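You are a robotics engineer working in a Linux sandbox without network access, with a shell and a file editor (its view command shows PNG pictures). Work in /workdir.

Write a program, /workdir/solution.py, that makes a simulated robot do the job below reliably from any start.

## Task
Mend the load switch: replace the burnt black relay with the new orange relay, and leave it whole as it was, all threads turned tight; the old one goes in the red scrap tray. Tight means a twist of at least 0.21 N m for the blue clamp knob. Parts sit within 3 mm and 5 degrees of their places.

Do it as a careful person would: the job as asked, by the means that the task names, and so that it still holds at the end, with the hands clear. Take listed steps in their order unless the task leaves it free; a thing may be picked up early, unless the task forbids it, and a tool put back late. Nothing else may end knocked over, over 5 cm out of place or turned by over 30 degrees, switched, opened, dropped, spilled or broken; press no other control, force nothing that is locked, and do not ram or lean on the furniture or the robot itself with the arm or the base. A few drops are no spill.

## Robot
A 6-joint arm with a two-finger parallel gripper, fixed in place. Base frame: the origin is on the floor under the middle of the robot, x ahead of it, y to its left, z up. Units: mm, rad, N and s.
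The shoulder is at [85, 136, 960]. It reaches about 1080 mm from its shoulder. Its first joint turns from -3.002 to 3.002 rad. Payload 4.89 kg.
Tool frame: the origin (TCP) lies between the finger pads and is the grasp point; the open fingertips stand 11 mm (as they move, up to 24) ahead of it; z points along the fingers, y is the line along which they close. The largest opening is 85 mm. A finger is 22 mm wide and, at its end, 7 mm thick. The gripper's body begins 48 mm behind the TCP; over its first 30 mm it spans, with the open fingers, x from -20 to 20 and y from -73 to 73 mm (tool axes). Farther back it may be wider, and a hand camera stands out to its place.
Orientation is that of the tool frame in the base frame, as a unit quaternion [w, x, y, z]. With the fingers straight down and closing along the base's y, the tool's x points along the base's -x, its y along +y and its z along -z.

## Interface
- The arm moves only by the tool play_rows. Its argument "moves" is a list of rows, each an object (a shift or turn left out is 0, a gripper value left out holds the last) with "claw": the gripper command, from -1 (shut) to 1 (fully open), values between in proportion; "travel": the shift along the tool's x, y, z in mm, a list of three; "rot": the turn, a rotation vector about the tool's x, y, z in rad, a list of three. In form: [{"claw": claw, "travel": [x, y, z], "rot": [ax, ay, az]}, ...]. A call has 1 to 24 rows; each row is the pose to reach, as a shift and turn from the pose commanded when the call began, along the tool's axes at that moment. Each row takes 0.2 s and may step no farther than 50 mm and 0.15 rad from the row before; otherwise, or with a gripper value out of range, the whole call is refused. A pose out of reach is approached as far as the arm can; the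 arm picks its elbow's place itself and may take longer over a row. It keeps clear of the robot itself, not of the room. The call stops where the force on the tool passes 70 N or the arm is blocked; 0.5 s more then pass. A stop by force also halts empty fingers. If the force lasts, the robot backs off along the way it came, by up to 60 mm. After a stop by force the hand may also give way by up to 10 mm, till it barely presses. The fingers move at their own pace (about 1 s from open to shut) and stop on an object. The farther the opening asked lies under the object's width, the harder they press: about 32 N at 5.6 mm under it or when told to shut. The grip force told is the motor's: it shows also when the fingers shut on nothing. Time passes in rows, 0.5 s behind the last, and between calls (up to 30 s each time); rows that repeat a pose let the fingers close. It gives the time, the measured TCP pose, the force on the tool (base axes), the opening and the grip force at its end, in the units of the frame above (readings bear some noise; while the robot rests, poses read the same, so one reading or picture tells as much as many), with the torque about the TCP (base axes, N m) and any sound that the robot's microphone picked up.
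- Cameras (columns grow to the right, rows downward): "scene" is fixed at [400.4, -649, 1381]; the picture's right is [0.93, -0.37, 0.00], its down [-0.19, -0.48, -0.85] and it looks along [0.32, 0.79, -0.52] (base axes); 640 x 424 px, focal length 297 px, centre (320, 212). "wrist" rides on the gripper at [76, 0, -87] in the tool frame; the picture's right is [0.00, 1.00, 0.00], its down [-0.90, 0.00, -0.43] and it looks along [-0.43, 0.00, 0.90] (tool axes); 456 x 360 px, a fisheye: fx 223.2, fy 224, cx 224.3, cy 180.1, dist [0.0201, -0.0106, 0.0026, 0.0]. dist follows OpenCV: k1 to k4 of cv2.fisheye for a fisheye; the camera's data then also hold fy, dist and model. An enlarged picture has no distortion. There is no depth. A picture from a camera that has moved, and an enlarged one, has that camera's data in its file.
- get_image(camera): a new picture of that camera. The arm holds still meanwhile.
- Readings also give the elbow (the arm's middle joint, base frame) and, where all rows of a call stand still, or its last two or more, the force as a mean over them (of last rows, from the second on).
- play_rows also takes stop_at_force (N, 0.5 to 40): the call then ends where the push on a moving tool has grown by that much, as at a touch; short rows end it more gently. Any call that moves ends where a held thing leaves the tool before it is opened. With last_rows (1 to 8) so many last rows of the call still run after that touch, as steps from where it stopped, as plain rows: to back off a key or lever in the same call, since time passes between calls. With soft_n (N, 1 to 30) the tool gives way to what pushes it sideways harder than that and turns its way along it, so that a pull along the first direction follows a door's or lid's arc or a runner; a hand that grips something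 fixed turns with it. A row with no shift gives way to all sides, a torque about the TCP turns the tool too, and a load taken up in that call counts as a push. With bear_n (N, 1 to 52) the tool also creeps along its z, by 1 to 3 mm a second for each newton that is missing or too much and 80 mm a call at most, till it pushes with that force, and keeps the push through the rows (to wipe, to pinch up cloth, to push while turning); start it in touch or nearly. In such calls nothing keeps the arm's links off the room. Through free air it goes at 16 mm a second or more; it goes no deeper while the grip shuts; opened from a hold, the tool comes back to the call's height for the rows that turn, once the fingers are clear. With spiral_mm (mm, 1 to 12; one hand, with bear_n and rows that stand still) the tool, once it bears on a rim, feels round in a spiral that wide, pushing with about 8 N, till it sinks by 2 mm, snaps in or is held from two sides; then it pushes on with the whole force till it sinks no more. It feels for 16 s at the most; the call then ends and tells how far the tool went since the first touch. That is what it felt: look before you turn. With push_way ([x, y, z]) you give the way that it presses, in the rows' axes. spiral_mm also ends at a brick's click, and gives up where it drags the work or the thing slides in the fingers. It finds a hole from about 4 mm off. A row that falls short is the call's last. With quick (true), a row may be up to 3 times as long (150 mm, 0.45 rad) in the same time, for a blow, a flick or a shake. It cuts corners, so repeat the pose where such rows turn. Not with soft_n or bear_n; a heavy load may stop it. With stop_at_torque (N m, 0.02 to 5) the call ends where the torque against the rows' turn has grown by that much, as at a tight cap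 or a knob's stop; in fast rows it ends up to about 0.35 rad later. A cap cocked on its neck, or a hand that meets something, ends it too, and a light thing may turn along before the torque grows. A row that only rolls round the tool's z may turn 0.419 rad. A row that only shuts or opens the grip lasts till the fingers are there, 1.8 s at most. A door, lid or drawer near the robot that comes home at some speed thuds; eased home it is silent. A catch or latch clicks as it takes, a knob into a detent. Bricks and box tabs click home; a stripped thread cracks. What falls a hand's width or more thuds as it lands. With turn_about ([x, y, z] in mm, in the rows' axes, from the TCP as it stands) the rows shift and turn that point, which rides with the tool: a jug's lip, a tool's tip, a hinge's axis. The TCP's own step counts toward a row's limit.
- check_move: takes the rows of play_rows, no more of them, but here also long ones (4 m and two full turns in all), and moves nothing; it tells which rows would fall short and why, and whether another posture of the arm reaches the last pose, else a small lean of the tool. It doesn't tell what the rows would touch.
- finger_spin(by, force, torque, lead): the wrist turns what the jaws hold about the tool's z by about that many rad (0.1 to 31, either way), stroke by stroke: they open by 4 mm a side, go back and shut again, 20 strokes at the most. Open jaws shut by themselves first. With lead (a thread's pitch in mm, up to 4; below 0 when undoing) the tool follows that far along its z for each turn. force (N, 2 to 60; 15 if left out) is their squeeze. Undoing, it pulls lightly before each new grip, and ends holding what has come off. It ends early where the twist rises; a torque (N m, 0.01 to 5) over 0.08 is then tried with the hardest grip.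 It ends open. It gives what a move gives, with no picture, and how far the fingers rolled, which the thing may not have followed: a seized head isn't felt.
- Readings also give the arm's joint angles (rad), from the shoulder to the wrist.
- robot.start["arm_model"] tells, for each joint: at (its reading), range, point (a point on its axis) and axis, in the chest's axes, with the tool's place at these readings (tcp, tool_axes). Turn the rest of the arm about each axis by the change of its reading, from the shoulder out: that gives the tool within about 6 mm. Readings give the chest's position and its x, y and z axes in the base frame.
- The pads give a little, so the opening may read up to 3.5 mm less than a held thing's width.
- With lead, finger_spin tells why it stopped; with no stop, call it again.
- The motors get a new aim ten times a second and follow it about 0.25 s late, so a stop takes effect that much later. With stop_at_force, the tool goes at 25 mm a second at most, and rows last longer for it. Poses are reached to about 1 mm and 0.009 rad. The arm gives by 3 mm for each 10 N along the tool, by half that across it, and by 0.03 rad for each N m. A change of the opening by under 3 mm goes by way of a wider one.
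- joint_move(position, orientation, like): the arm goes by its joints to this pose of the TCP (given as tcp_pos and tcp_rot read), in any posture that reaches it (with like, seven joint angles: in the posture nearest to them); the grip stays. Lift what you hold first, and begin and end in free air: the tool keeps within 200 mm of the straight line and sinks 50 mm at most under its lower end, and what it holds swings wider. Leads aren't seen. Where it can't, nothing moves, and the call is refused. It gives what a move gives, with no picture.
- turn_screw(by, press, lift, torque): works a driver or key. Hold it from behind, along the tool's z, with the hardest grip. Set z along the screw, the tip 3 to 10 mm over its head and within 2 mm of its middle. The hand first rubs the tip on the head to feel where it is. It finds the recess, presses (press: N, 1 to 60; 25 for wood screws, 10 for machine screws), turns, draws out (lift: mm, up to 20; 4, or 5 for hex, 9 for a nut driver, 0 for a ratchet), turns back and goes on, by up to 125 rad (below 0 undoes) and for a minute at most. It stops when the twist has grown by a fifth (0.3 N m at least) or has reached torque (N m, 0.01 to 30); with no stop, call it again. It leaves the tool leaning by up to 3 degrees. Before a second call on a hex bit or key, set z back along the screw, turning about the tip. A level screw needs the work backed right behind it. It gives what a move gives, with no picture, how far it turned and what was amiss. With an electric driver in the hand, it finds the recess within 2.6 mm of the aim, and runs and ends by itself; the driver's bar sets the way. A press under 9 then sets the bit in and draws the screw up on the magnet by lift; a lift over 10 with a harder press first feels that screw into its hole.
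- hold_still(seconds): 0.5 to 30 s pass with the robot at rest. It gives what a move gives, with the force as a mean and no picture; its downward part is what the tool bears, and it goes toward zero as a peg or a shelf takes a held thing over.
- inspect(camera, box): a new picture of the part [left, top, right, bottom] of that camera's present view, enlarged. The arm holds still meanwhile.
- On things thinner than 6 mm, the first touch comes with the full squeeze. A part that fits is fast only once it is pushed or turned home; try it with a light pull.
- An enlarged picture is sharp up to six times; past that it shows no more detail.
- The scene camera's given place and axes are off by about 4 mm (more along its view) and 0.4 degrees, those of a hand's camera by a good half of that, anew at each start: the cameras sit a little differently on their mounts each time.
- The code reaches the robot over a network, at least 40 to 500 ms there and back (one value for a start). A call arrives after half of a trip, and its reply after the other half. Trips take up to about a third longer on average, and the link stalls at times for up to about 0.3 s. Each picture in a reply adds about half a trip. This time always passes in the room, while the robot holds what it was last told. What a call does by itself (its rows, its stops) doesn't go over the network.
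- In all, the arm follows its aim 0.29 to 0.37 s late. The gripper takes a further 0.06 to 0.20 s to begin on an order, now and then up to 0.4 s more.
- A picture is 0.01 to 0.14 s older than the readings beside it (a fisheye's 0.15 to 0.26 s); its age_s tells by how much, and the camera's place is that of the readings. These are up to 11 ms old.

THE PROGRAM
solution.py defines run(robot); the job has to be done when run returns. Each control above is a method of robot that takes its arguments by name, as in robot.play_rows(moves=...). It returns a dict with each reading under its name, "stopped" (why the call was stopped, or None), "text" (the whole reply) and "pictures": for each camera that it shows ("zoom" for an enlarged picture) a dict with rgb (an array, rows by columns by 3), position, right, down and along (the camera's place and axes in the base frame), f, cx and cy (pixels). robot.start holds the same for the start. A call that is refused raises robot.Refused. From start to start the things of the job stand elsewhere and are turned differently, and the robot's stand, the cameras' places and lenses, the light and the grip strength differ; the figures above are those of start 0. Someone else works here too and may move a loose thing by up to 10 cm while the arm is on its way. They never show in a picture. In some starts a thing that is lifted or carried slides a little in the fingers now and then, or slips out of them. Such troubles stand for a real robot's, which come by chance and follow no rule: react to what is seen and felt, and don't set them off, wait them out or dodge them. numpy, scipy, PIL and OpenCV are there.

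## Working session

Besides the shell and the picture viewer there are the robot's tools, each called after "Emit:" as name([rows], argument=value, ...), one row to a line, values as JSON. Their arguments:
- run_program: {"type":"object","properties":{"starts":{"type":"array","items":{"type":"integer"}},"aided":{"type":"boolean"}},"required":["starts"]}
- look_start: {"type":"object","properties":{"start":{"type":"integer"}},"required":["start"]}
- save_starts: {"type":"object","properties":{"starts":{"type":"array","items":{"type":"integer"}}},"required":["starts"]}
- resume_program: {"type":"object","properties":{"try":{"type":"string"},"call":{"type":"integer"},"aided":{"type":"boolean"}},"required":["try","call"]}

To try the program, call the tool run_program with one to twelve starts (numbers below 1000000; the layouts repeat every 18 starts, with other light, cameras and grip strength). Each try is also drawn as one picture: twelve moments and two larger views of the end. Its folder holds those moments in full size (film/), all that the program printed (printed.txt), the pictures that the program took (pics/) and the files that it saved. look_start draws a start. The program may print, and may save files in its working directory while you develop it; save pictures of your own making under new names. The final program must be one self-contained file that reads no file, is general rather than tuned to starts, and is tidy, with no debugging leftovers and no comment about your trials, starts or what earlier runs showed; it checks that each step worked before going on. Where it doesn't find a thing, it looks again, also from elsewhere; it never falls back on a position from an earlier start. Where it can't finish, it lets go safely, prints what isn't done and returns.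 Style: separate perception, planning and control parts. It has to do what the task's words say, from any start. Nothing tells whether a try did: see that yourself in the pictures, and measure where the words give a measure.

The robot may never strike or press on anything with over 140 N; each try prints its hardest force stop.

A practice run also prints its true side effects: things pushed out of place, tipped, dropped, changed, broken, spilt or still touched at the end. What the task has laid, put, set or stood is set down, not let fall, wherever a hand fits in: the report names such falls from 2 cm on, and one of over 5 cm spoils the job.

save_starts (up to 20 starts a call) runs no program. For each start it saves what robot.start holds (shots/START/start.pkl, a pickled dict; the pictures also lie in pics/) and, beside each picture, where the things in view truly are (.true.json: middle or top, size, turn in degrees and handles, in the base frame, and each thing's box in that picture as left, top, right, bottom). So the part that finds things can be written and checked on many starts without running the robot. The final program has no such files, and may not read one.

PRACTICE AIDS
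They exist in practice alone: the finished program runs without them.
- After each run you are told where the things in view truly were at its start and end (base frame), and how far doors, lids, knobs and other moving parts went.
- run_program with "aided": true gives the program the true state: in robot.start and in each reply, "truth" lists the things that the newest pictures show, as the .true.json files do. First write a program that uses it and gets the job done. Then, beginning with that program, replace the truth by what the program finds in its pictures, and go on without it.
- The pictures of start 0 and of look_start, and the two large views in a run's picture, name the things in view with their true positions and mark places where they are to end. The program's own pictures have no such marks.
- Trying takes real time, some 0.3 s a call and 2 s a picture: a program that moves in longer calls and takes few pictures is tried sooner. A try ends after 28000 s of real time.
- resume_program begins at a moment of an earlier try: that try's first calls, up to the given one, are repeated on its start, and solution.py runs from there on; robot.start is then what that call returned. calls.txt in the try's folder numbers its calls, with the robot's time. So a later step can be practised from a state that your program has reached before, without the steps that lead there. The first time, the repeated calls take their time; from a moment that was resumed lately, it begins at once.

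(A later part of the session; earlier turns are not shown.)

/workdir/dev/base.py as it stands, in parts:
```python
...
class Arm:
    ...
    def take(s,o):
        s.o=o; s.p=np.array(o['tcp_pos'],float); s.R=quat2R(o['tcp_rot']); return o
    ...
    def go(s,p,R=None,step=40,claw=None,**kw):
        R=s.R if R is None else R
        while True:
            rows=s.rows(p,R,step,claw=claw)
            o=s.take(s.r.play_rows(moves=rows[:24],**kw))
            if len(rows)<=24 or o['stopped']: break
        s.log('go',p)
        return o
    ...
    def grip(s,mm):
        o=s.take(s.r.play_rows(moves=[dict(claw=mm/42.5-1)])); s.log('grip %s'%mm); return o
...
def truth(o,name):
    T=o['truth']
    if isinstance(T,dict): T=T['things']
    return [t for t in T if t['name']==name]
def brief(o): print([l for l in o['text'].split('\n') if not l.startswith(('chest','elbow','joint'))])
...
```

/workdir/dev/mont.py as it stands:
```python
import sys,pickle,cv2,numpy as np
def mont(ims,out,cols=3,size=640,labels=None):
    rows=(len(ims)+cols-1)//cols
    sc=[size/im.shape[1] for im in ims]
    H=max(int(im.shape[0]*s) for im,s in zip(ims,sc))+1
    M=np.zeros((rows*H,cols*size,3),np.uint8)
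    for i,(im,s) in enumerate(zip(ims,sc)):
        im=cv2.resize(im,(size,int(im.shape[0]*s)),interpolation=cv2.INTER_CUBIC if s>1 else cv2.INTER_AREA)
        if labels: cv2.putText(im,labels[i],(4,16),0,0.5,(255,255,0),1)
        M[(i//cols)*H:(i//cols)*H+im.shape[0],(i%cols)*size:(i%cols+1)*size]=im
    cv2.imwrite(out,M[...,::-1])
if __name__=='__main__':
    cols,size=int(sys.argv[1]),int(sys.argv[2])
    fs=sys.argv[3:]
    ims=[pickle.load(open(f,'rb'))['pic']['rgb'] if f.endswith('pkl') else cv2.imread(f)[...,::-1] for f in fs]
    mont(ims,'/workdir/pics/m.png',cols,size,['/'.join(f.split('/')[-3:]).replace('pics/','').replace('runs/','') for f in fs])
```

View /workdir/pics/m.png

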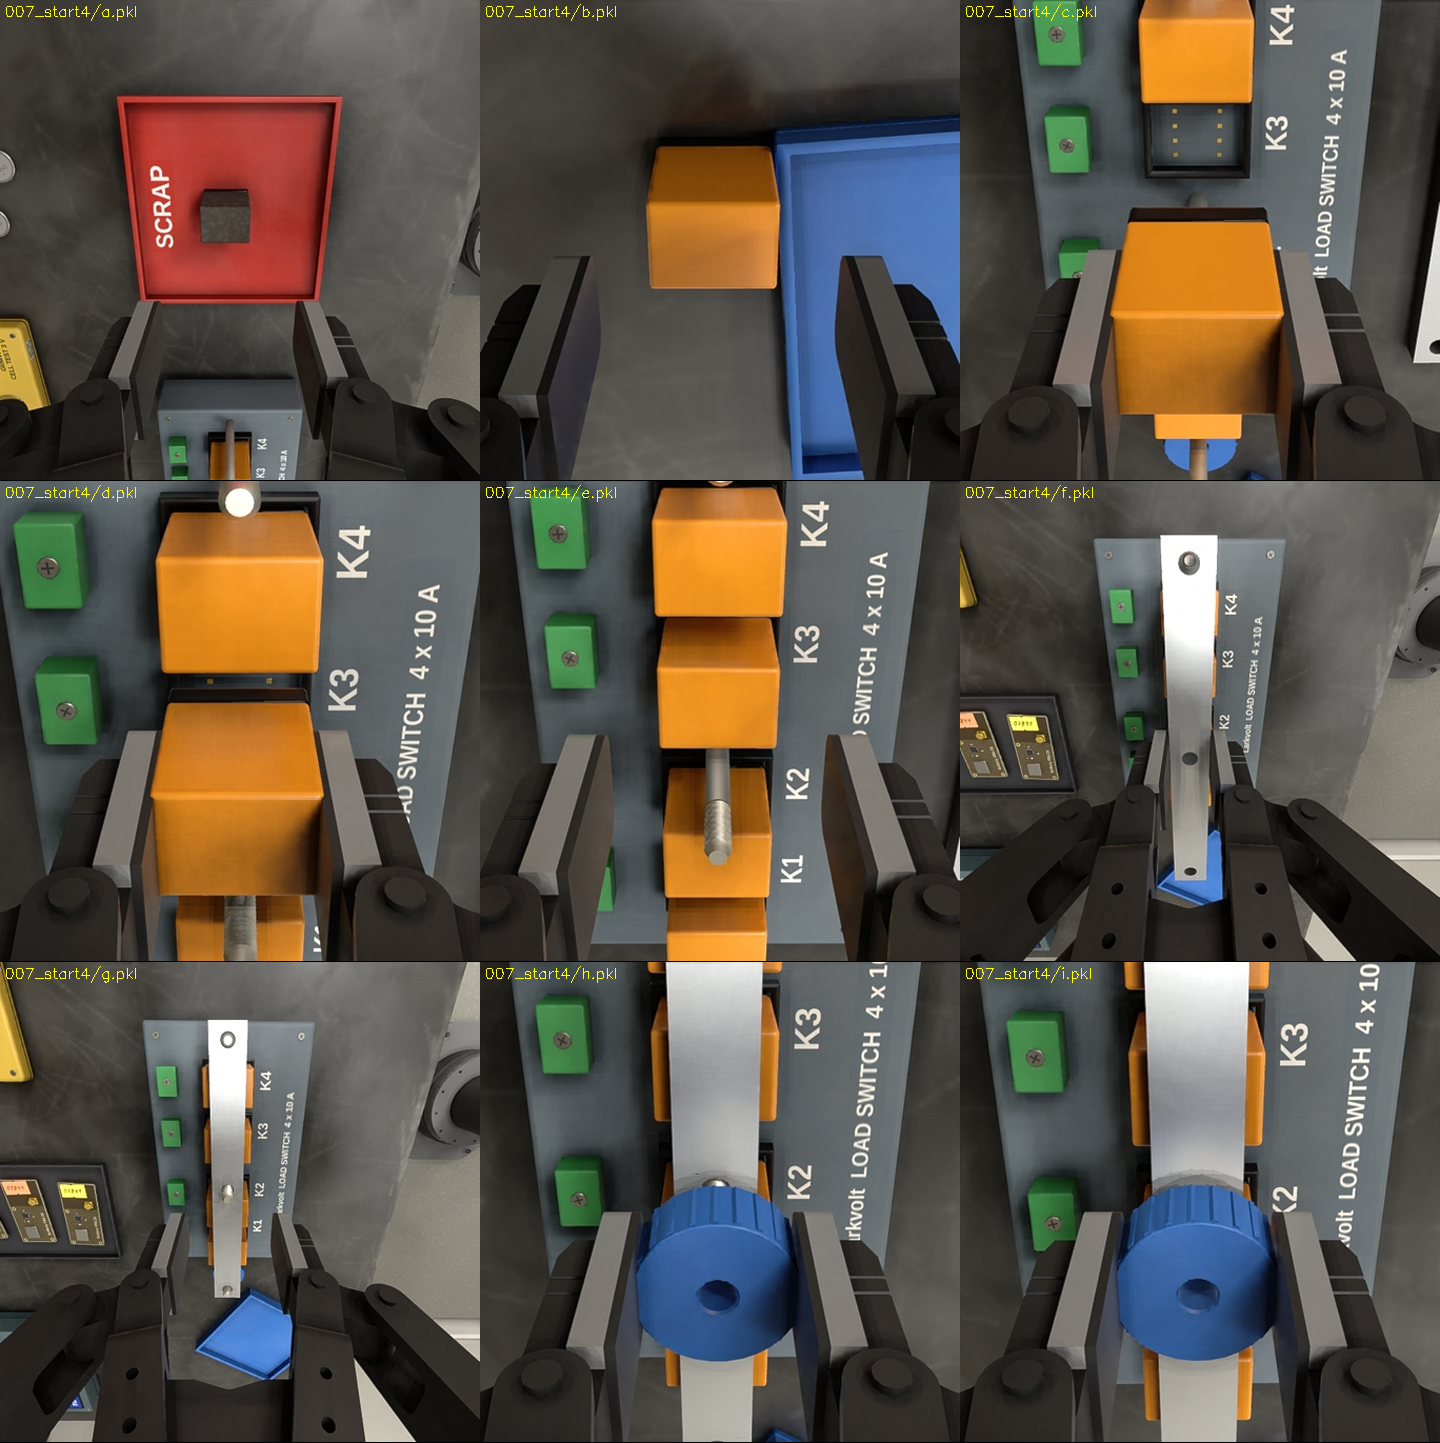

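```bash
cd /workdir; cat > dev/e6.py <<'EOF'
def run(robot):
    a=Arm(robot)
    for i in range(5):
        o=a.take(robot.finger_spin(by=31,lead=1.0,torque=0.32)); brief(o)
        print(truth(robot.get_image(camera='wrist'),'blue clamp knob'))
        if 'stopped' in o['text']: break
    R=a.R@Rot.from_rotvec([0,0,-1.0]).as_matrix()
    a.go(a.p,R)
    a.grip(0)
    for i in range(8):
        o=a.take(robot.play_rows(moves=[dict(rot=[0,0,0.01])]*3)); brief(o)
        if abs(o['moment'][2])>0.35: break
    print(truth(robot.get_image(camera='wrist'),'blue clamp knob'))
    a.grip(45); a.go(a.p+[0,0,50])
EOF
cat dev/base.py dev/e6.py > solution.py
```

```text
(no output)
```

Emit:
resume_program(try="007_start4", call=138, aided=true)

```text
start 4: the program ran to its end; ended at 568 s after 19 calls; force stops 0; side effects: none; picture: runs/008_start4/film.png
truly, at the start (base frame, mm): clamp bar middle [598.0, 484.0, 874.0], turned -45.0 degrees; orange relay middle [558.0, 524.0, 852.0], turned -45.0 degrees; orange relay middle [581.0, 501.0, 852.0], turned -45.0 degrees; orange relay middle [434.0, 701.0, 817.0], turned -174.0 degrees; orange relay middle [637.0, 445.0, 852.0], turned -45.0 degrees; blue clamp knob middle [598.0, 484.0, 887.0], turned -45.0 degrees; burnt black relay middle [614.0, 468.0, 852.0], turned -45.0 degrees; red scrap tray top [760.0, 322.0, 804.0], turned -45.0 degrees; load switch middle [598.0, 484.0, 845.0], turned -45.0 degrees; blue spares tray middle [404.0, 624.0, 805.0], turned -79.0 degrees; spare radio module with the yellow sticker middle [646.0, 624.0, 807.0], turned -48.0 degrees
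truly, at the end (base frame, mm): clamp bar middle [598.0, 484.0, 874.0], turned -45.0 degrees; orange relay middle [558.0, 524.0, 852.0], turned -45.0 degrees; orange relay middle [581.0, 501.0, 852.0], turned -45.0 degrees; orange relay middle [614.0, 468.0, 852.0], turned 135.0 degrees; orange relay middle [637.0, 445.0, 852.0], turned -45.0 degrees; blue clamp knob middle [597.0, 484.0, 887.0], turned 19.0 degrees; burnt black relay middle [764.0, 322.0, 821.0], turned -45.0 degrees; red scrap tray top [760.0, 322.0, 804.0], turned -45.0 degrees; load switch middle [597.0, 484.0, 845.0], turned -45.0 degrees; spare radio module with the yellow sticker middle [646.0, 624.0, 807.0], turned -48.0 degrees; tester contact arm middle [782.0, 561.0, 834.0], turned to -40.0 degrees (shut -40.0, open 0.0); spare radio module with the orange sticker middle [681.0, 655.0, 807.0], turned -44.0 degrees; black module tray middle [679.0, 658.0, 804.0], turned -45.0 degrees; coin cell tester middle [792.0, 537.0, 811.0], turned -45.0 degrees; red scrap tray middle [760.0, 322.0, 805.0], turned -45.0 degrees; spare radio module with the blue sticker middle [716.0, 687.0, 807.0], turned -40.0 degrees
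truly, parts that move: tester contact arm turns from -40 (shut) to 0 (open) degrees: -40 at the start, -40 to -40 on the way, -40 at the end; START key slides from 0 (shut) to 2 (open) mm: -0 at the start, -0 to -0 on the way, -0 at the end; jig clamp turns from 0 (shut) to 105 (open) degrees: 105 at the start, 105 to 105 on the way, 105 at the end
.0, 17.0], 'yaw': -35.0, 'tilt': 0, 'foot_top_z': [879.0, 896.0]}]
go [597.6 484.3 907.9] t 550.8 p [597.7, 484.4, 908.0] F [-0.6, -0.1, 0.5] M [0.08, -0.11, -0.08] gap 29.7 32.6 stop None
grip 0 None t 552.0 p [597.8, 484.4, 908.0] F [0.6, 0.0, 0.1] M [0.29, 0.12, -0.01] gap 29.7 33.2 stop None
['clock: 553.6', 'tcp_pos: [597.7, 484.4, 908.0]', 'tcp_rot: [0.002, -0.124, 0.992, -0.003]', 'force: [-0.4, -0.4, -0.6]', 'mean force: [0.39, -0.4, 0.0]', 'moment: [0.23, 0.15, 0.07]', 'finger_gap: 29.7', 'gripper_force: 32.4']
['clock: 555.2', 'tcp_pos: [597.6, 484.4, 908.0]', 'tcp_rot: [0.004, -0.119, 0.993, -0.003]', 'force: [0.8, -1.1, -0.4]', 'mean force: [0.11, -0.16, 0.26]', 'moment: [0.07, 0.06, 0.11]', 'finger_gap: 29.7', 'gripper_force: 32.9']
['clock: 556.7', 'tcp_pos: [597.7, 484.4, 908.0]', 'tcp_rot: [0.0, -0.116, 0.993, -0.003]', 'force: [-0.8, 0.3, -0.6]', 'mean force: [-0.13, -0.28, 0.22]', 'moment: [-0.01, -0.05, 0.07]', 'finger_gap: 29.7', 'gripper_force: 32.4']
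['clock: 558.3', 'tcp_pos: [597.7, 484.4, 908.0]', 'tcp_rot: [0.003, -0.111, 0.994, -0.003]', 'force: [-0.6, -0.6, -0.5]', 'mean force: [0.15, -0.25, -0.25]', 'moment: [0.17, 0.1, 0.09]', 'finger_gap: 29.7', 'gripper_force: 32.8']
['clock: 559.8', 'tcp_pos: [597.7, 484.3, 908.0]', 'tcp_rot: [0.003, -0.104, 0.995, -0.002]', 'force: [0.0, 0.1, 0.5]', 'mean force: [-0.02, -0.35, 0.17]', 'moment: [0.18, 0.06, 0.05]', 'finger_gap: 29.7', 'gripper_force: 33.3']
['clock: 561.4', 'tcp_pos: [597.6, 484.4, 907.9]', 'tcp_rot: [0.003, -0.1, 0.995, -0.003]', 'force: [1.1, -1.6, 0.7]', 'mean force: [-0.17, 0.08, -0.01]', 'moment: [0.11, 0.08, 0.05]', 'finger_gap: 29.7', 'gripper_force: 32.6']
['clock: 563.0', 'tcp_pos: [597.6, 484.4, 907.9]', 'tcp_rot: [0.003, -0.095, 0.995, -0.003]', 'force: [2.2, -0.6, -0.1]', 'mean force: [2.51, -1.73, -0.27]', 'moment: [0.0, 0.02, 0.07]', 'finger_gap: 29.7', 'gripper_force: 33.4']
['clock: 564.5', 'tcp_pos: [597.6, 484.4, 907.9]', 'tcp_rot: [0.003, -0.09, 0.996, -0.004]', 'force: [1.1, -1.0, 0.3]', 'mean force: [0.6, -0.7, 0.29]', 'moment: [0.22, 0.18, 0.08]', 'finger_gap: 29.7', 'gripper_force: 32.7']
[{'name': 'blue clamp knob', 'centre': [597.0, 484.0, 887.0], 'size': [30.0, 30.0, 17.0], 'yaw': 19.0, 'tilt': 0, 'foot_top_z': [879.0, 896.0]}]
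grip 45 None t 566.5 p [597.6, 484.4, 907.9] F [-0.5, 0.4, 0.1] M [0.01, 0.0, 0.02] gap 45.7 0.1 stop None
go [597.6 484.4 957.9] t 567.9 p [596.8, 483.3, 958.8] F [0.3, 0.2, -0.6] M [0.04, 0.01, 0.0] gap 45.7 0.0 stop None
```

```bash
cd /workdir; d=$(ls -d runs/* | tail -1); tail -1 $d/calls.txt; cat $d/printed.txt | cut -c1-400 | head -12
```

```text
157 567.9 s play_rows
['clock: 454.8', 'tcp_pos: [597.4, 484.1, 910.4]', 'tcp_rot: [0.006, 0.843, 0.537, 0.002]', 'force: [0.1, -0.2, 0.3]', 'mean force: [-0.11, -0.15, 0.04]', 'moment: [0.01, -0.03, 0.01]', 'finger_gap: 42.6', 'gripper_force: 0.0', 'fingers rolled: 20.071', 'strokes: 7']
[{'name': 'blue clamp knob', 'centre': [598.0, 484.0, 890.0], 'size': [30.0, 30.0, 17.0], 'yaw': -47.0, 'tilt': 0, 'foot_top_z': [882.0, 899.0]}]
['clock: 523.3', 'tcp_pos: [597.5, 484.3, 908.3]', 'tcp_rot: [0.004, 0.842, 0.539, 0.002]', 'force: [-0.5, -0.8, 0.6]', 'mean force: [0.43, 0.07, 0.16]', 'moment: [-0.01, 0.01, 0.02]', 'finger_gap: 42.0', 'gripper_force: 0.1', 'fingers rolled: 15.708', 'strokes: 6']
[{'name': 'blue clamp knob', 'centre': [597.0, 484.0, 888.0], 'size': [30.0, 30.0, 17.0], 'yaw': 133.0, 'tilt': 0, 'foot_top_z': [879.0, 896.0]}]
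['clock: 547.9', 'tcp_pos: [597.6, 484.3, 907.9]', 'tcp_rot: [0.005, 0.364, 0.931, -0.004]', 'force: [1.6, 0.8, -0.2]', 'moment: [-0.15, 0.01, 0.03]', 'finger_gap: 29.7', 'gripper_force: 33.1', 'heard: pop', 'fingers rolled: 2.182', 'strokes: 3', 'stopped: it has come off its thread and is still held']
[{'name': 'blue clamp knob', 'centre': [597.0, 484.0, 887.0], 'size': [30.0, 30.0, 17.0], 'yaw': -35.0, 'tilt': 0, 'foot_top_z': [879.0, 896.0]}]
go [597.6 484.3 907.9] t 550.8 p [597.7, 484.4, 908.0] F [-0.6, -0.1, 0.5] M [0.08, -0.11, -0.08] gap 29.7 32.6 stop None
grip 0 None t 552.0 p [597.8, 484.4, 908.0] F [0.6, 0.0, 0.1] M [0.29, 0.12, -0.01] gap 29.7 33.2 stop None
['clock: 553.6', 'tcp_pos: [597.7, 484.4, 908.0]', 'tcp_rot: [0.002, -0.124, 0.992, -0.003]', 'force: [-0.4, -0.4, -0.6]', 'mean force: [0.39, -0.4, 0.0]', 'moment: [0.23, 0.15, 0.07]', 'finger_gap: 29.7', 'gripper_force: 32.4']
['clock: 555.2', 'tcp_pos: [597.6, 484.4, 908.0]', 'tcp_rot: [0.004, -0.119, 0.993, -0.003]', 'force: [0.8, -1.1, -0.4]', 'mean force: [0.11, -0.16, 0.26]', 'moment: [0.07, 0.06, 0.11]', 'finger_gap: 29.7', 'gripper_force: 32.9']
['clock: 556.7', 'tcp_pos: [597.7, 484.4, 908.0]', 'tcp_rot: [0.0, -0.116, 0.993, -0.003]', 'force: [-0.8, 0.3, -0.6]', 'mean force: [-0.13, -0.28, 0.22]', 'moment: [-0.01, -0.05, 0.07]', 'finger_gap: 29.7', 'gripper_force: 32.4']
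['clock: 558.3', 'tcp_pos: [597.7, 484.4, 908.0]', 'tcp_rot: [0.003, -0.111, 0.994, -0.003]', 'force: [-0.6, -0.6, -0.5]', 'mean force: [0.15, -0.25, -0.25]', 'moment: [0.17, 0.1, 0.09]', 'finger_gap: 29.7', 'gripper_force: 32.8']
```

```bash
cd /workdir; cat > dev/e7.py <<'EOF'
def run(robot):
    a=Arm(robot)
    print(a.o['joint angles'])
    a.take(robot.play_rows(moves=[dict(rot=[0,0,-0.4*(i+1)]) for i in range(7)]))
    a.take(robot.play_rows(moves=[dict(rot=[0,0,-0.4*(i+1)]) for i in range(4)]))
    print(a.o['joint angles'])
    a.grip(0)
    def show(o): print(o['clock'],o['joint angles'][6],o['tcp_pos'],o['force'],o['moment'],o['finger_gap'],o.get('heard'),o['stopped'])
    for i in range(5):
        show(a.take(robot.play_rows(moves=[dict(rot=[0,0,0.25*(j+1)]) for j in range(2)])))
    print(truth(robot.get_image(camera='wrist'),'blue clamp knob'))
    for i in range(24):
        o=a.take(robot.play_rows(moves=[dict(rot=[0,0,0.05])])); show(o)
        if o.get('heard') or abs(o['moment'][2])>0.5: break
    print(truth(robot.get_image(camera='wrist'),'blue clamp knob'))
    a.grip(45); a.go(a.p+[0,0,50]); print([t for t in robot.get_image(camera='wrist')['truth'] if 'relay' in t['name'] or 'clamp' in t['name']])
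EOF
cat dev/base.py dev/e7.py > solution.py
```

```text
(no output)
```

Emit:
resume_program(try="008_start4", call=142, aided=true)

```text
start 4: the program ran to its end; ended at 542 s after 14 calls; force stops 0; side effects: none; picture: runs/009_start4/film.png
truly, at the start (base frame, mm): clamp bar middle [598.0, 484.0, 874.0], turned -45.0 degrees; orange relay middle [558.0, 524.0, 852.0], turned -45.0 degrees; orange relay middle [581.0, 501.0, 852.0], turned -45.0 degrees; orange relay middle [434.0, 701.0, 817.0], turned -174.0 degrees; orange relay middle [637.0, 445.0, 852.0], turned -45.0 degrees; blue clamp knob middle [598.0, 484.0, 887.0], turned -45.0 degrees; burnt black relay middle [614.0, 468.0, 852.0], turned -45.0 degrees; red scrap tray top [760.0, 322.0, 804.0], turned -45.0 degrees; load switch middle [598.0, 484.0, 845.0], turned -45.0 degrees; blue spares tray middle [404.0, 624.0, 805.0], turned -79.0 degrees; spare radio module with the yellow sticker middle [646.0, 624.0, 807.0], turned -48.0 degrees
truly, at the end (base frame, mm): clamp bar middle [598.0, 484.0, 874.0], turned -45.0 degrees; orange relay middle [558.0, 524.0, 852.0], turned -45.0 degrees; orange relay middle [581.0, 501.0, 852.0], turned -45.0 degrees; orange relay middle [614.0, 468.0, 852.0], turned 135.0 degrees; orange relay middle [637.0, 445.0, 852.0], turned -45.0 degrees; blue clamp knob middle [598.0, 484.0, 887.0], turned -13.0 degrees; burnt black relay middle [764.0, 322.0, 821.0], turned -45.0 degrees; red scrap tray top [760.0, 322.0, 804.0], turned -45.0 degrees; load switch middle [598.0, 484.0, 845.0], turned -45.0 degrees; spare radio module with the yellow sticker middle [646.0, 624.0, 807.0], turned -48.0 degrees; spare radio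 module with the orange sticker middle [681.0, 655.0, 807.0], turned -44.0 degrees; black module tray middle [679.0, 658.0, 804.0], turned -45.0 degrees; coin cell tester middle [792.0, 537.0, 811.0], turned -45.0 degrees; red scrap tray middle [760.0, 322.0, 805.0], turned -45.0 degrees; spare radio module with the blue sticker middle [716.0, 687.0, 807.0], turned -40.0 degrees; blue spares tray middle [404.0, 624.0, 805.0], turned -79.0 degrees
truly, parts that move: tester contact arm turns from -40 (shut) to 0 (open) degrees: -40 at the start, -40 to -40 on the way, -40 at the end
[0.55, 0.628, 0.0, 1.346, 1.977, 1.578, 2.552]
[0.548, 0.628, 0.0, 1.347, 1.979, 1.576, -1.847]
grip 0 None t 529.6 p [597.9, 484.0, 908.3] F [0.0, 0.3, 0.2] M [0.02, 0.0, 0.0] gap 29.8 32.3 stop None
531.0 -1.347 [597.7, 484.0, 908.1] [2.4, -2.2, -0.5] [0.03, 0.02, 0.03] 29.8 None None
532.3 -0.846 [597.4, 484.0, 908.0] [-1.6, -3.2, 0.9] [-0.12, 0.19, 0.04] 29.8 None None
533.7 -0.344 [596.9, 483.8, 908.0] [-2.2, -3.2, 0.6] [-0.02, 0.24, 0.07] 29.8 None None
535.0 0.15 [596.7, 484.1, 907.9] [-3.4, -1.3, 0.1] [0.05, -0.03, 0.12] 29.8 None None
536.4 0.649 [596.8, 484.6, 907.9] [-3.7, 0.4, -0.6] [-0.17, 0.13, 0.13] 29.8 pop None
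[{'name': 'blue clamp knob', 'centre': [598.0, 484.0, 887.0], 'size': [30.0, 30.0, 17.0], 'yaw': -10.0, 'tilt': 0, 'foot_top_z': [879.0, 896.0]}]
538.0 0.695 [596.7, 484.7, 907.9] [-0.9, 0.2, 0.8] [0.05, 0.07, 0.18] 29.8 pop None
[{'name': 'blue clamp knob', 'centre': [598.0, 484.0, 887.0], 'size': [30.0, 30.0, 17.0], 'yaw': -13.0, 'tilt': 0, 'foot_top_z': [879.0, 896.0]}]
grip 45 None t 540.0 p [596.8, 484.6, 907.9] F [-0.7, 0.6, -1.0] M [0.03, -0.03, -0.01] gap 44.7 0.0 stop None
go [596.8 484.6 957.9] t 541.4 p [596.9, 484.4, 957.7] F [-0.3, 0.1, 0.0] M [-0.02, -0.01, -0.01] gap 44.7 0.0 stop None
[{'name': 'clamp bar', 'centre': [598.0, 484.0, 874.0], 'size': [174.0, 18.0, 10.0], 'yaw': -45.0, 'tilt': 0, 'foot_top_z': [869.0, 879.0]}, {'name': 'orange relay', 'centre': [558.0, 524.0, 852.0], 'size': [21.0, 27.0, 35.0], 'yaw': -45.0, 'tilt': 0, 'foot_top_z': [834.0, 869.0]}, {'name': 'orange relay', 'centre': [581.0, 501.0, 852.0], 'size': [21.0, 27.0, 35.0], 'yaw': -45.0, 'tilt': 0, 'foot_top_z': [834.0, 869.0]}, {'name': 'orange relay', 'centre': [614.0, 468.0, 852.0], 'size': [21.0, 27.0, 35.0], 'yaw': 135.0, 'tilt': 0, 'foot_top_z': [834.0, 869.0]}, {'name': 'orange relay', 'centre': [637.0, 445.0, 852.0], 'size': [21.0, 27.0, 35.0], 'yaw': -45.0, 'tilt': 0, 'foot_top_z': [834.0, 869.0]}, {'name': 'blue clamp knob', 'centre': [598.0, 484.0, 887.0], 'size': [30.0, 30.0, 17.0], 'yaw': -13.0, 'tilt': 0, 'foot_top_z': [879.0, 896.0]}, {'name': 'burnt black relay', 'centre': [764.0, 322.0, 821.0], 'size': [21.0, 27.0, 35.0], 'yaw': -45.0, 'tilt': 0, 'foot_top_z': [804.0, 839.0]}]
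```

```bash
cd /workdir; d=$(ls -d runs/* | tail -1); tail -1 $d/calls.txt; cat $d/printed.txt | cut -c1-200 | head -36
```

```text
156 541.6 s get_image
[0.55, 0.628, 0.0, 1.346, 1.977, 1.578, 2.552]
[0.548, 0.628, 0.0, 1.347, 1.979, 1.576, -1.847]
grip 0 None t 529.6 p [597.9, 484.0, 908.3] F [0.0, 0.3, 0.2] M [0.02, 0.0, 0.0] gap 29.8 32.3 stop None
531.0 -1.347 [597.7, 484.0, 908.1] [2.4, -2.2, -0.5] [0.03, 0.02, 0.03] 29.8 None None
532.3 -0.846 [597.4, 484.0, 908.0] [-1.6, -3.2, 0.9] [-0.12, 0.19, 0.04] 29.8 None None
533.7 -0.344 [596.9, 483.8, 908.0] [-2.2, -3.2, 0.6] [-0.02, 0.24, 0.07] 29.8 None None
535.0 0.15 [596.7, 484.1, 907.9] [-3.4, -1.3, 0.1] [0.05, -0.03, 0.12] 29.8 None None
536.4 0.649 [596.8, 484.6, 907.9] [-3.7, 0.4, -0.6] [-0.17, 0.13, 0.13] 29.8 pop None
[{'name': 'blue clamp knob', 'centre': [598.0, 484.0, 887.0], 'size': [30.0, 30.0, 17.0], 'yaw': -10.0, 'tilt': 0, 'foot_top_z': [879.0, 896.0]}]
538.0 0.695 [596.7, 484.7, 907.9] [-0.9, 0.2, 0.8] [0.05, 0.07, 0.18] 29.8 pop None
[{'name': 'blue clamp knob', 'centre': [598.0, 484.0, 887.0], 'size': [30.0, 30.0, 17.0], 'yaw': -13.0, 'tilt': 0, 'foot_top_z': [879.0, 896.0]}]
grip 45 None t 540.0 p [596.8, 484.6, 907.9] F [-0.7, 0.6, -1.0] M [0.03, -0.03, -0.01] gap 44.7 0.0 stop None
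go [596.8 484.6 957.9] t 541.4 p [596.9, 484.4, 957.7] F [-0.3, 0.1, 0.0] M [-0.02, -0.01, -0.01] gap 44.7 0.0 stop None
[{'name': 'clamp bar', 'centre': [598.0, 484.0, 874.0], 'size': [174.0, 18.0, 10.0], 'yaw': -45.0, 'tilt': 0, 'foot_top_z': [869.0, 879.0]}, {'name': 'orange relay', 'centre': [558.0, 524.0, 852.0], '
```

```bash
cd /workdir; cat > dev/e7.py <<'EOF'
def run(robot):
    a=Arm(robot)
    a.take(robot.play_rows(moves=[dict(rot=[0,0,-0.4*(i+1)]) for i in range(11)]))
    a.grip(0)
    def show(o): print(o['clock'],o['joint angles'][6],o['tcp_pos'],o['force'],o['moment'],o['finger_gap'],o.get('heard'),o['stopped'])
    show(a.take(robot.play_rows(moves=[dict(rot=[0,0,0.25*(j+1)]) for j in range(7)])))
    for i in range(22):
        o=a.take(robot.play_rows(moves=[dict(rot=[0,0,0.1])])); show(o)
        if abs(o['moment'][2])>0.4: break
    show(a.take(robot.hold_still(seconds=1)))
    show(a.take(robot.hold_still(seconds=1)))
    print(truth(robot.get_image(camera='wrist'),'blue clamp knob'))
    a.grip(45); show(a.o); show(a.take(robot.hold_still(seconds=1))); a.grip(0); show(a.o)
    for i in range(12):
        o=a.take(robot.play_rows(moves=[dict(rot=[0,0,-0.05])])); show(o)
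    a.grip(45)
EOF
cat dev/base.py dev/e7.py > solution.py
```

```text
(no output)
```

Emit:
resume_program(try="008_start4", call=142, aided=true)

```text
start 4: the program ran to its end; ended at 581 s after 42 calls; force stops 0; side effects: none; picture: runs/010_start4/film.png
truly, at the start (base frame, mm): clamp bar middle [598.0, 484.0, 874.0], turned -45.0 degrees; orange relay middle [558.0, 524.0, 852.0], turned -45.0 degrees; orange relay middle [581.0, 501.0, 852.0], turned -45.0 degrees; orange relay middle [434.0, 701.0, 817.0], turned -174.0 degrees; orange relay middle [637.0, 445.0, 852.0], turned -45.0 degrees; blue clamp knob middle [598.0, 484.0, 887.0], turned -45.0 degrees; burnt black relay middle [614.0, 468.0, 852.0], turned -45.0 degrees; red scrap tray top [760.0, 322.0, 804.0], turned -45.0 degrees; load switch middle [598.0, 484.0, 845.0], turned -45.0 degrees; blue spares tray middle [404.0, 624.0, 805.0], turned -79.0 degrees; spare radio module with the yellow sticker middle [646.0, 624.0, 807.0], turned -48.0 degrees
truly, at the end (base frame, mm): clamp bar middle [597.0, 484.0, 874.0], turned -45.0 degrees; orange relay middle [558.0, 524.0, 852.0], turned -45.0 degrees; orange relay middle [581.0, 500.0, 852.0], turned -45.0 degrees; orange relay middle [613.0, 468.0, 852.0], turned 135.0 degrees; orange relay middle [637.0, 444.0, 852.0], turned -45.0 degrees; blue clamp knob middle [597.0, 484.0, 887.0], turned -22.0 degrees; burnt black relay middle [764.0, 322.0, 821.0], turned -45.0 degrees; red scrap tray top [760.0, 322.0, 804.0], turned -45.0 degrees; load switch middle [597.0, 484.0, 845.0], turned -45.0 degrees; spare radio module with the yellow sticker middle [646.0, 624.0, 807.0], turned -48.0 degrees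; tester contact arm middle [782.0, 561.0, 834.0], turned to -40.0 degrees (shut -40.0, open 0.0); spare radio module with the orange sticker middle [681.0, 655.0, 807.0], turned -44.0 degrees; black module tray middle [679.0, 658.0, 804.0], turned -45.0 degrees; coin cell tester middle [792.0, 537.0, 811.0], turned -45.0 degrees; red scrap tray middle [760.0, 322.0, 805.0], turned -45.0 degrees; spare radio module with the blue sticker middle [716.0, 687.0, 807.0], turned -40.0 degrees
truly, parts that move: tester contact arm turns from -40 (shut) to 0 (open) degrees: -40 at the start, -40 to -40 on the way, -40 at the end
 [0.07, -0.02, 0.18] 29.2 pop None
549.6 1.398 [597.3, 484.6, 908.6] [-0.5, 0.8, 0.2] [-0.01, -0.02, 0.03] 28.5 snap None
550.8 1.494 [597.2, 484.7, 908.6] [2.4, 3.9, 0.0] [-0.08, 0.03, 0.3] 28.3 None None
552.0 1.592 [597.1, 484.8, 908.6] [0.4, 1.3, 0.0] [0.04, -0.21, 0.28] 27.6 pop None
553.1 1.693 [597.2, 484.9, 908.6] [-0.1, 0.2, 0.3] [-0.13, -0.23, 0.29] 27.6 pop None
554.3 1.791 [597.2, 484.8, 908.6] [1.9, -0.7, -0.7] [-0.04, -0.07, 0.34] 28.1 snap None
555.5 1.888 [597.2, 484.6, 908.7] [0.9, -0.3, -0.3] [0.11, 0.46, 0.42] 28.1 None None
557.2 1.895 [597.2, 484.5, 908.7] [-2.3, -0.9, 0.3] [0.12, 0.24, 0.3] 28.1 snap None
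559.0 1.897 [597.1, 484.6, 908.7] [-2.8, -0.2, 0.1] [0.07, 0.17, 0.15] 28.1 pop None
[{'name': 'blue clamp knob', 'centre': [597.0, 484.0, 887.0], 'size': [30.0, 30.0, 17.0], 'yaw': -53.0, 'tilt': 0, 'foot_top_z': [879.0, 896.0]}]
grip 45 None t 561.8 p [597.1, 484.6, 908.7] F [-0.1, -0.1, 1.1] M [-0.02, 0.01, -0.02] gap 44.7 0.1 stop None
561.8 1.901 [597.1, 484.6, 908.7] [-0.1, -0.1, 1.1] [-0.02, 0.01, -0.02] 44.7 snap None
563.6 1.901 [597.1, 484.6, 908.7] [-0.4, 0.5, 0.4] [0.0, 0.0, -0.01] 44.7 None None
grip 0 None t 565.3 p [597.0, 484.6, 908.8] F [1.9, 0.4, 0.3] M [-0.15, -0.27, 0.07] gap 27.9 33.0 stop None
565.3 1.899 [597.0, 484.6, 908.8] [1.9, 0.4, 0.3] [-0.15, -0.27, 0.07] 27.9 pop None
566.6 1.866 [597.1, 484.6, 908.8] [-2.0, -0.6, 0.6] [-0.06, -0.01, -0.37] 27.7 None None
567.8 1.819 [597.1, 484.5, 908.7] [-0.4, 0.2, -0.1] [-0.03, -0.14, -0.37] 27.9 None None
569.0 1.765 [597.0, 484.5, 908.7] [-0.4, 1.3, -0.5] [-0.08, -0.07, -0.33] 27.9 pop None
570.1 1.712 [597.0, 484.5, 908.7] [-4.0, -0.7, 0.7] [-0.08, -0.14, -0.3] 27.9 snap None
571.3 1.662 [597.0, 484.4, 908.7] [-1.6, -0.9, 0.6] [-0.06, -0.08, -0.21] 27.9 pop None
572.5 1.614 [597.0, 484.4, 908.8] [-4.7, -3.5, 3.0] [0.13, 0.16, -0.34] 27.9 snap, snap None
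573.6 1.564 [597.0, 484.4, 908.8] [0.0, -0.5, 0.1] [0.01, 0.11, -0.29] 27.9 pop None
574.8 1.513 [597.0, 484.4, 908.8] [-0.4, 0.5, 0.5] [-0.2, 0.0, -0.22] 27.9 None None
576.0 1.463 [596.9, 484.4, 908.8] [-0.7, -2.0, 1.0] [0.14, 0.08, -0.18] 27.9 pop None
577.1 1.407 [596.9, 484.4, 908.8] [0.6, -1.2, -0.4] [-0.23, -0.06, -0.24] 27.9 snap None
578.4 1.36 [596.9, 484.4, 908.8] [-1.3, -1.1, 1.4] [0.15, 0.06, -0.2] 27.9 None None
579.5 1.307 [596.9, 484.4, 908.8] [-0.7, 0.2, 0.0] [0.17, 0.07, -0.17] 27.9 None None
grip 45 None t 581.1 p [596.9, 484.3, 908.8] F [1.3, 0.3, -0.5] M [0.0, 0.01, 0.0] gap 44.9 0.0 stop None
```

```bash
cd /workdir; d=$(ls -d runs/* | tail -1); tail -1 $d/calls.txt; cat $d/printed.txt | cut -c1-200 | head -24
```

```text
184 581.1 s play_rows
grip 0 None t 528.6 p [597.5, 484.4, 908.5] F [-0.4, 0.3, -0.4] M [0.05, -0.04, 0.0] gap 29.7 32.8 stop None
531.0 -0.101 [597.3, 484.4, 908.3] [-0.3, -0.1, 0.2] [0.06, 0.05, 0.06] 29.7 None None
532.1 -0.005 [597.3, 484.4, 908.3] [0.7, -0.1, 0.3] [0.1, 0.05, 0.06] 29.7 None None
533.3 0.099 [597.3, 484.4, 908.2] [0.1, -0.8, 0.1] [-0.01, -0.03, 0.09] 29.7 None None
534.5 0.195 [597.3, 484.4, 908.2] [0.8, 0.5, 0.5] [-0.1, -0.06, 0.12] 29.7 None None
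535.7 0.295 [597.3, 484.5, 908.2] [1.2, -1.5, 0.0] [0.17, 0.07, 0.1] 29.7 None None
536.9 0.394 [597.3, 484.5, 908.2] [-0.5, 0.6, 0.4] [-0.09, -0.04, 0.22] 29.7 None None
538.2 0.494 [597.3, 484.5, 908.2] [0.5, 1.6, -0.6] [-0.08, -0.04, 0.12] 29.7 pop None
539.4 0.597 [597.3, 484.5, 908.2] [-0.4, -0.2, 1.3] [-0.16, -0.07, 0.11] 29.7 None None
540.5 0.695 [597.3, 484.6, 908.1] [0.6, -1.5, 0.8] [-0.05, -0.06, 0.14] 29.7 None None
541.7 0.792 [597.3, 484.6, 908.1] [-0.6, -0.7, 1.0] [0.13, -0.01, 0.15] 29.7 None None
542.8 0.897 [597.3, 484.6, 908.1] [0.0, -0.1, 0.6] [-0.26, 0.12, 0.21] 29.7 None None
544.0 0.995 [597.2, 484.6, 908.1] [-1.3, -0.1, 0.8] [0.14, -0.04, 0.21] 29.7 None None
545.2 1.089 [597.1, 484.6, 908.0] [0.5, -0.3, 0.3] [0.05, 0.0, 0.32] 29.7 snap None
547.3 1.201 [597.2, 484.7, 908.1] [1.6, 1.2, -2.2] [-0.07, 0.02, 0.06] 29.7 None None
548.5 1.3 [597.2, 484.7, 908.4] [-0.9, -1.2, -2.5] [0.07, -0.02, 0.18] 29.2 pop None
549.6 1.398 [597.3, 484.6, 908.6] [-0.5, 0.8, 0.2] [-0.01, -0.02, 0.03] 28.5 snap None
550.8 1.494 [597.2, 484.7, 908.6] [2.4, 3.9, 0.0] [-0.08, 0.03, 0.3] 28.3 None None
552.0 1.592 [597.1, 484.8, 908.6] [0.4, 1.3, 0.0] [0.04, -0.21, 0.28] 27.6 pop None
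553.1 1.693 [597.2, 484.9, 908.6] [-0.1, 0.2, 0.3] [-0.13, -0.23, 0.29] 27.6 pop None
554.3 1.791 [597.2, 484.8, 908.6] [1.9, -0.7, -0.7] [-0.04, -0.07, 0.34] 28.1 snap None
555.5 1.888 [597.2, 484.6, 908.7] [0.9, -0.3, -0.3] [0.11, 0.46, 0.42] 28.1 None None
557.2 1.895 [597.2, 484.5, 908.7] [-2.3, -0.9, 0.3] [0.12, 0.24, 0.3] 28.1 snap None
559.0 1.897 [597.1, 484.6, 908.7] [-2.8, -0.2, 0.1] [0.07, 0.17, 0.15] 28.1 pop None
```

```bash
cd /workdir
cat > dev/base.py <<'EOF'
import numpy as np, cv2, pickle
from scipy.spatial.transform import Rotation as Rot
def quat2R(q): return Rot.from_quat([q[1],q[2],q[3],q[0]]).as_matrix()
def down(yaw, tilt=0.0):
    x=np.array([np.cos(yaw),np.sin(yaw),0]); z=np.array([0,0,-1.]); y=np.cross(z,x)
    return np.stack([x,y,z],1)@Rot.from_rotvec([0,tilt,0]).as_matrix()
class Arm:
    def __init__(s,robot):
        s.r=robot; s.take(robot.start); s.n=0; s.cp,s.cR=s.p,s.R
    def take(s,o):
        s.o=o; s.p=np.array(o['tcp_pos'],float); s.R=quat2R(o['tcp_rot']); return o
    def go(s,p,R=None,step=40,claw=None,rest=1,**kw):
        R=s.cR if R is None else R; p=np.asarray(p,float)
        t=s.cR.T@(p-s.cp); w=Rot.from_matrix(s.cR.T@R).as_rotvec()
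        n=max(1,int(np.ceil(max(np.linalg.norm(t)/step,np.linalg.norm(w)/0.14))))
        if n+rest>24:
            s.go((p+s.cp)/2,s.cR@Rot.from_rotvec(w/2).as_matrix(),step,claw,0,**kw); return s.go(p,R,step,claw,rest,**kw)
        rows=[dict(travel=(t*k/n).tolist(),rot=(w*k/n).tolist()) for k in list(range(1,n+1))+[n]*rest]
        if claw is not None:
            for r in rows: r['claw']=claw
        o=s.take(s.r.play_rows(moves=rows,**kw))
        s.cp,s.cR=(s.p,s.R) if o['stopped'] else (p,R)
        s.log('go',p)
        return o
    def log(s,tag,p=None):
        o=s.o
        print(tag,'t',o['clock'],'p',o['tcp_pos'],'e',None if p is None else np.round(s.p-p,1),'F',o['force'],'gap',o['finger_gap'],o['gripper_force'],o.get('heard') or '',(o['stopped'] or '')[:150])
    def grip(s,mm):
        o=s.take(s.r.play_rows(moves=[dict(claw=mm/42.5-1)])); s.log('grip %s'%mm); return o
    def pic(s,name,box=None,cam='wrist'):
        o=s.r.get_image(camera=cam) if box is None else s.r.inspect(camera=cam,box=box)
        p=list(o['pictures'].values())[0]
        pickle.dump(dict(pic=p,p=s.p,R=s.R,truth=o.get('truth'),o={k:v for k,v in o.items() if k not in('pictures','truth')}),open(name+'.pkl','wb'))
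        return o
    def box(s,P,margin=10):
        c=s.R.T@(np.asarray(P,float)-s.p).T-np.array([[76,0,-87.]]).T
        x=c[1]; y=-.9027*c[0]-.4304*c[2]; z=-.4304*c[0]+.9027*c[2]
        r=np.hypot(x,y); th=np.arctan2(r,z); k=223.5*th*(1+.0201*th**2-.0106*th**4)/np.maximum(r,1e-9)
        X=224.3+k*x; Y=180.1+k*y
        return [int(max(0,X.min()-margin)),int(max(0,Y.min()-margin)),int(min(456,X.max()+margin)),int(min(360,Y.max()+margin))]
def truth(o,name):
    return [t for t in o['truth'] if t['name']==name]
def brief(o): print([l for l in o['text'].split('\n') if not l.startswith(('chest','elbow','joint'))])
EOF
cat > dev/e8.py <<'EOF'
def run(robot):
    a=Arm(robot)
    k=np.array(truth(robot.start,'clamp bar')[0]['centre']); k[2]=0
    u=np.array([1,-1,0])/2**.5; v=np.array([1,1,0])/2**.5; z=np.array([0,0,1.])
    P=lambda a,b,c:k+a*u+b*v+c*z
    D=lambda y,t=0:down(np.radians(y),t)
    def loose(o):
        T=[t for t in truth(o,'orange relay') if np.hypot(*(np.array(t['centre'])-k)[:2])>62 or t['centre'][2]>860]
        print('   loose',[(t['centre'],t['yaw'],t['tilt']) for t in T], [t.get('top') for t in truth(o,'red scrap tray')][:1],[t['centre'] for t in truth(o,'clamp bar')]); return T[0] if T else None
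    loose(robot.start)
    a.go(P(0,0,1060),D(-135,0.25)); r=loose(a.pic('s0'))
    body=[P(i*92,j*52,834) for i in(-1,1) for j in(-1,1)]+[P(0,0,896)]
    a.go(P(0,20,950),D(-180,0.25)); a.pic('c0',a.box(body,4))
    a.go(P(0,20,950),D(-225,0.)); a.pic('c1',a.box(body,4))
    a.go(P(0,60,970),D(-135,0.55)); a.pic('c2',a.box(body,4))
    a.go(P(0,0,950),D(-45,0.)); a.pic('c3',a.box(body,4)); r=loose(a.pic('s1')) or r
    c=np.array(r['centre']); y=(r['yaw']+225)%180-225
    a.go([c[0],c[1],950],D(-135)); a.go([c[0],c[1],900],D(y)); r=loose(a.pic('r0'))
    c=np.array(r['centre']); y=(r['yaw']+225)%180-225
    a.go([c[0],c[1],885],D(y),claw=0.2); a.pic('r1',a.box([c],40))
    a.go(c+[0,0,20],step=10); a.grip(0); loose(a.pic('h0',[174,165,274,265]))
    a.go([c[0],c[1],945]); loose(a.pic('h1',[174,165,274,265]))
    for i,(p,R) in enumerate([(P(23,0,945),D(-45)),(P(23,-100,945),D(-90)),(P(120,-100,900),D(-45)),(P(23,-100,870),D(-45))]):
        if a.o['finger_gap']<10: break
        a.go(p,R); loose(a.pic('h%d'%(i+2),[174,165,274,265]))
    a.go(P(23,-100,845)); a.go(P(23,-100,825),step=1,rest=0,stop_at_force=3); a.grip(50); a.go(P(23,-100,950)); loose(a.pic('s2'))
EOF
cat dev/base.py dev/e8.py > solution.py
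```

```text
(no output)
```

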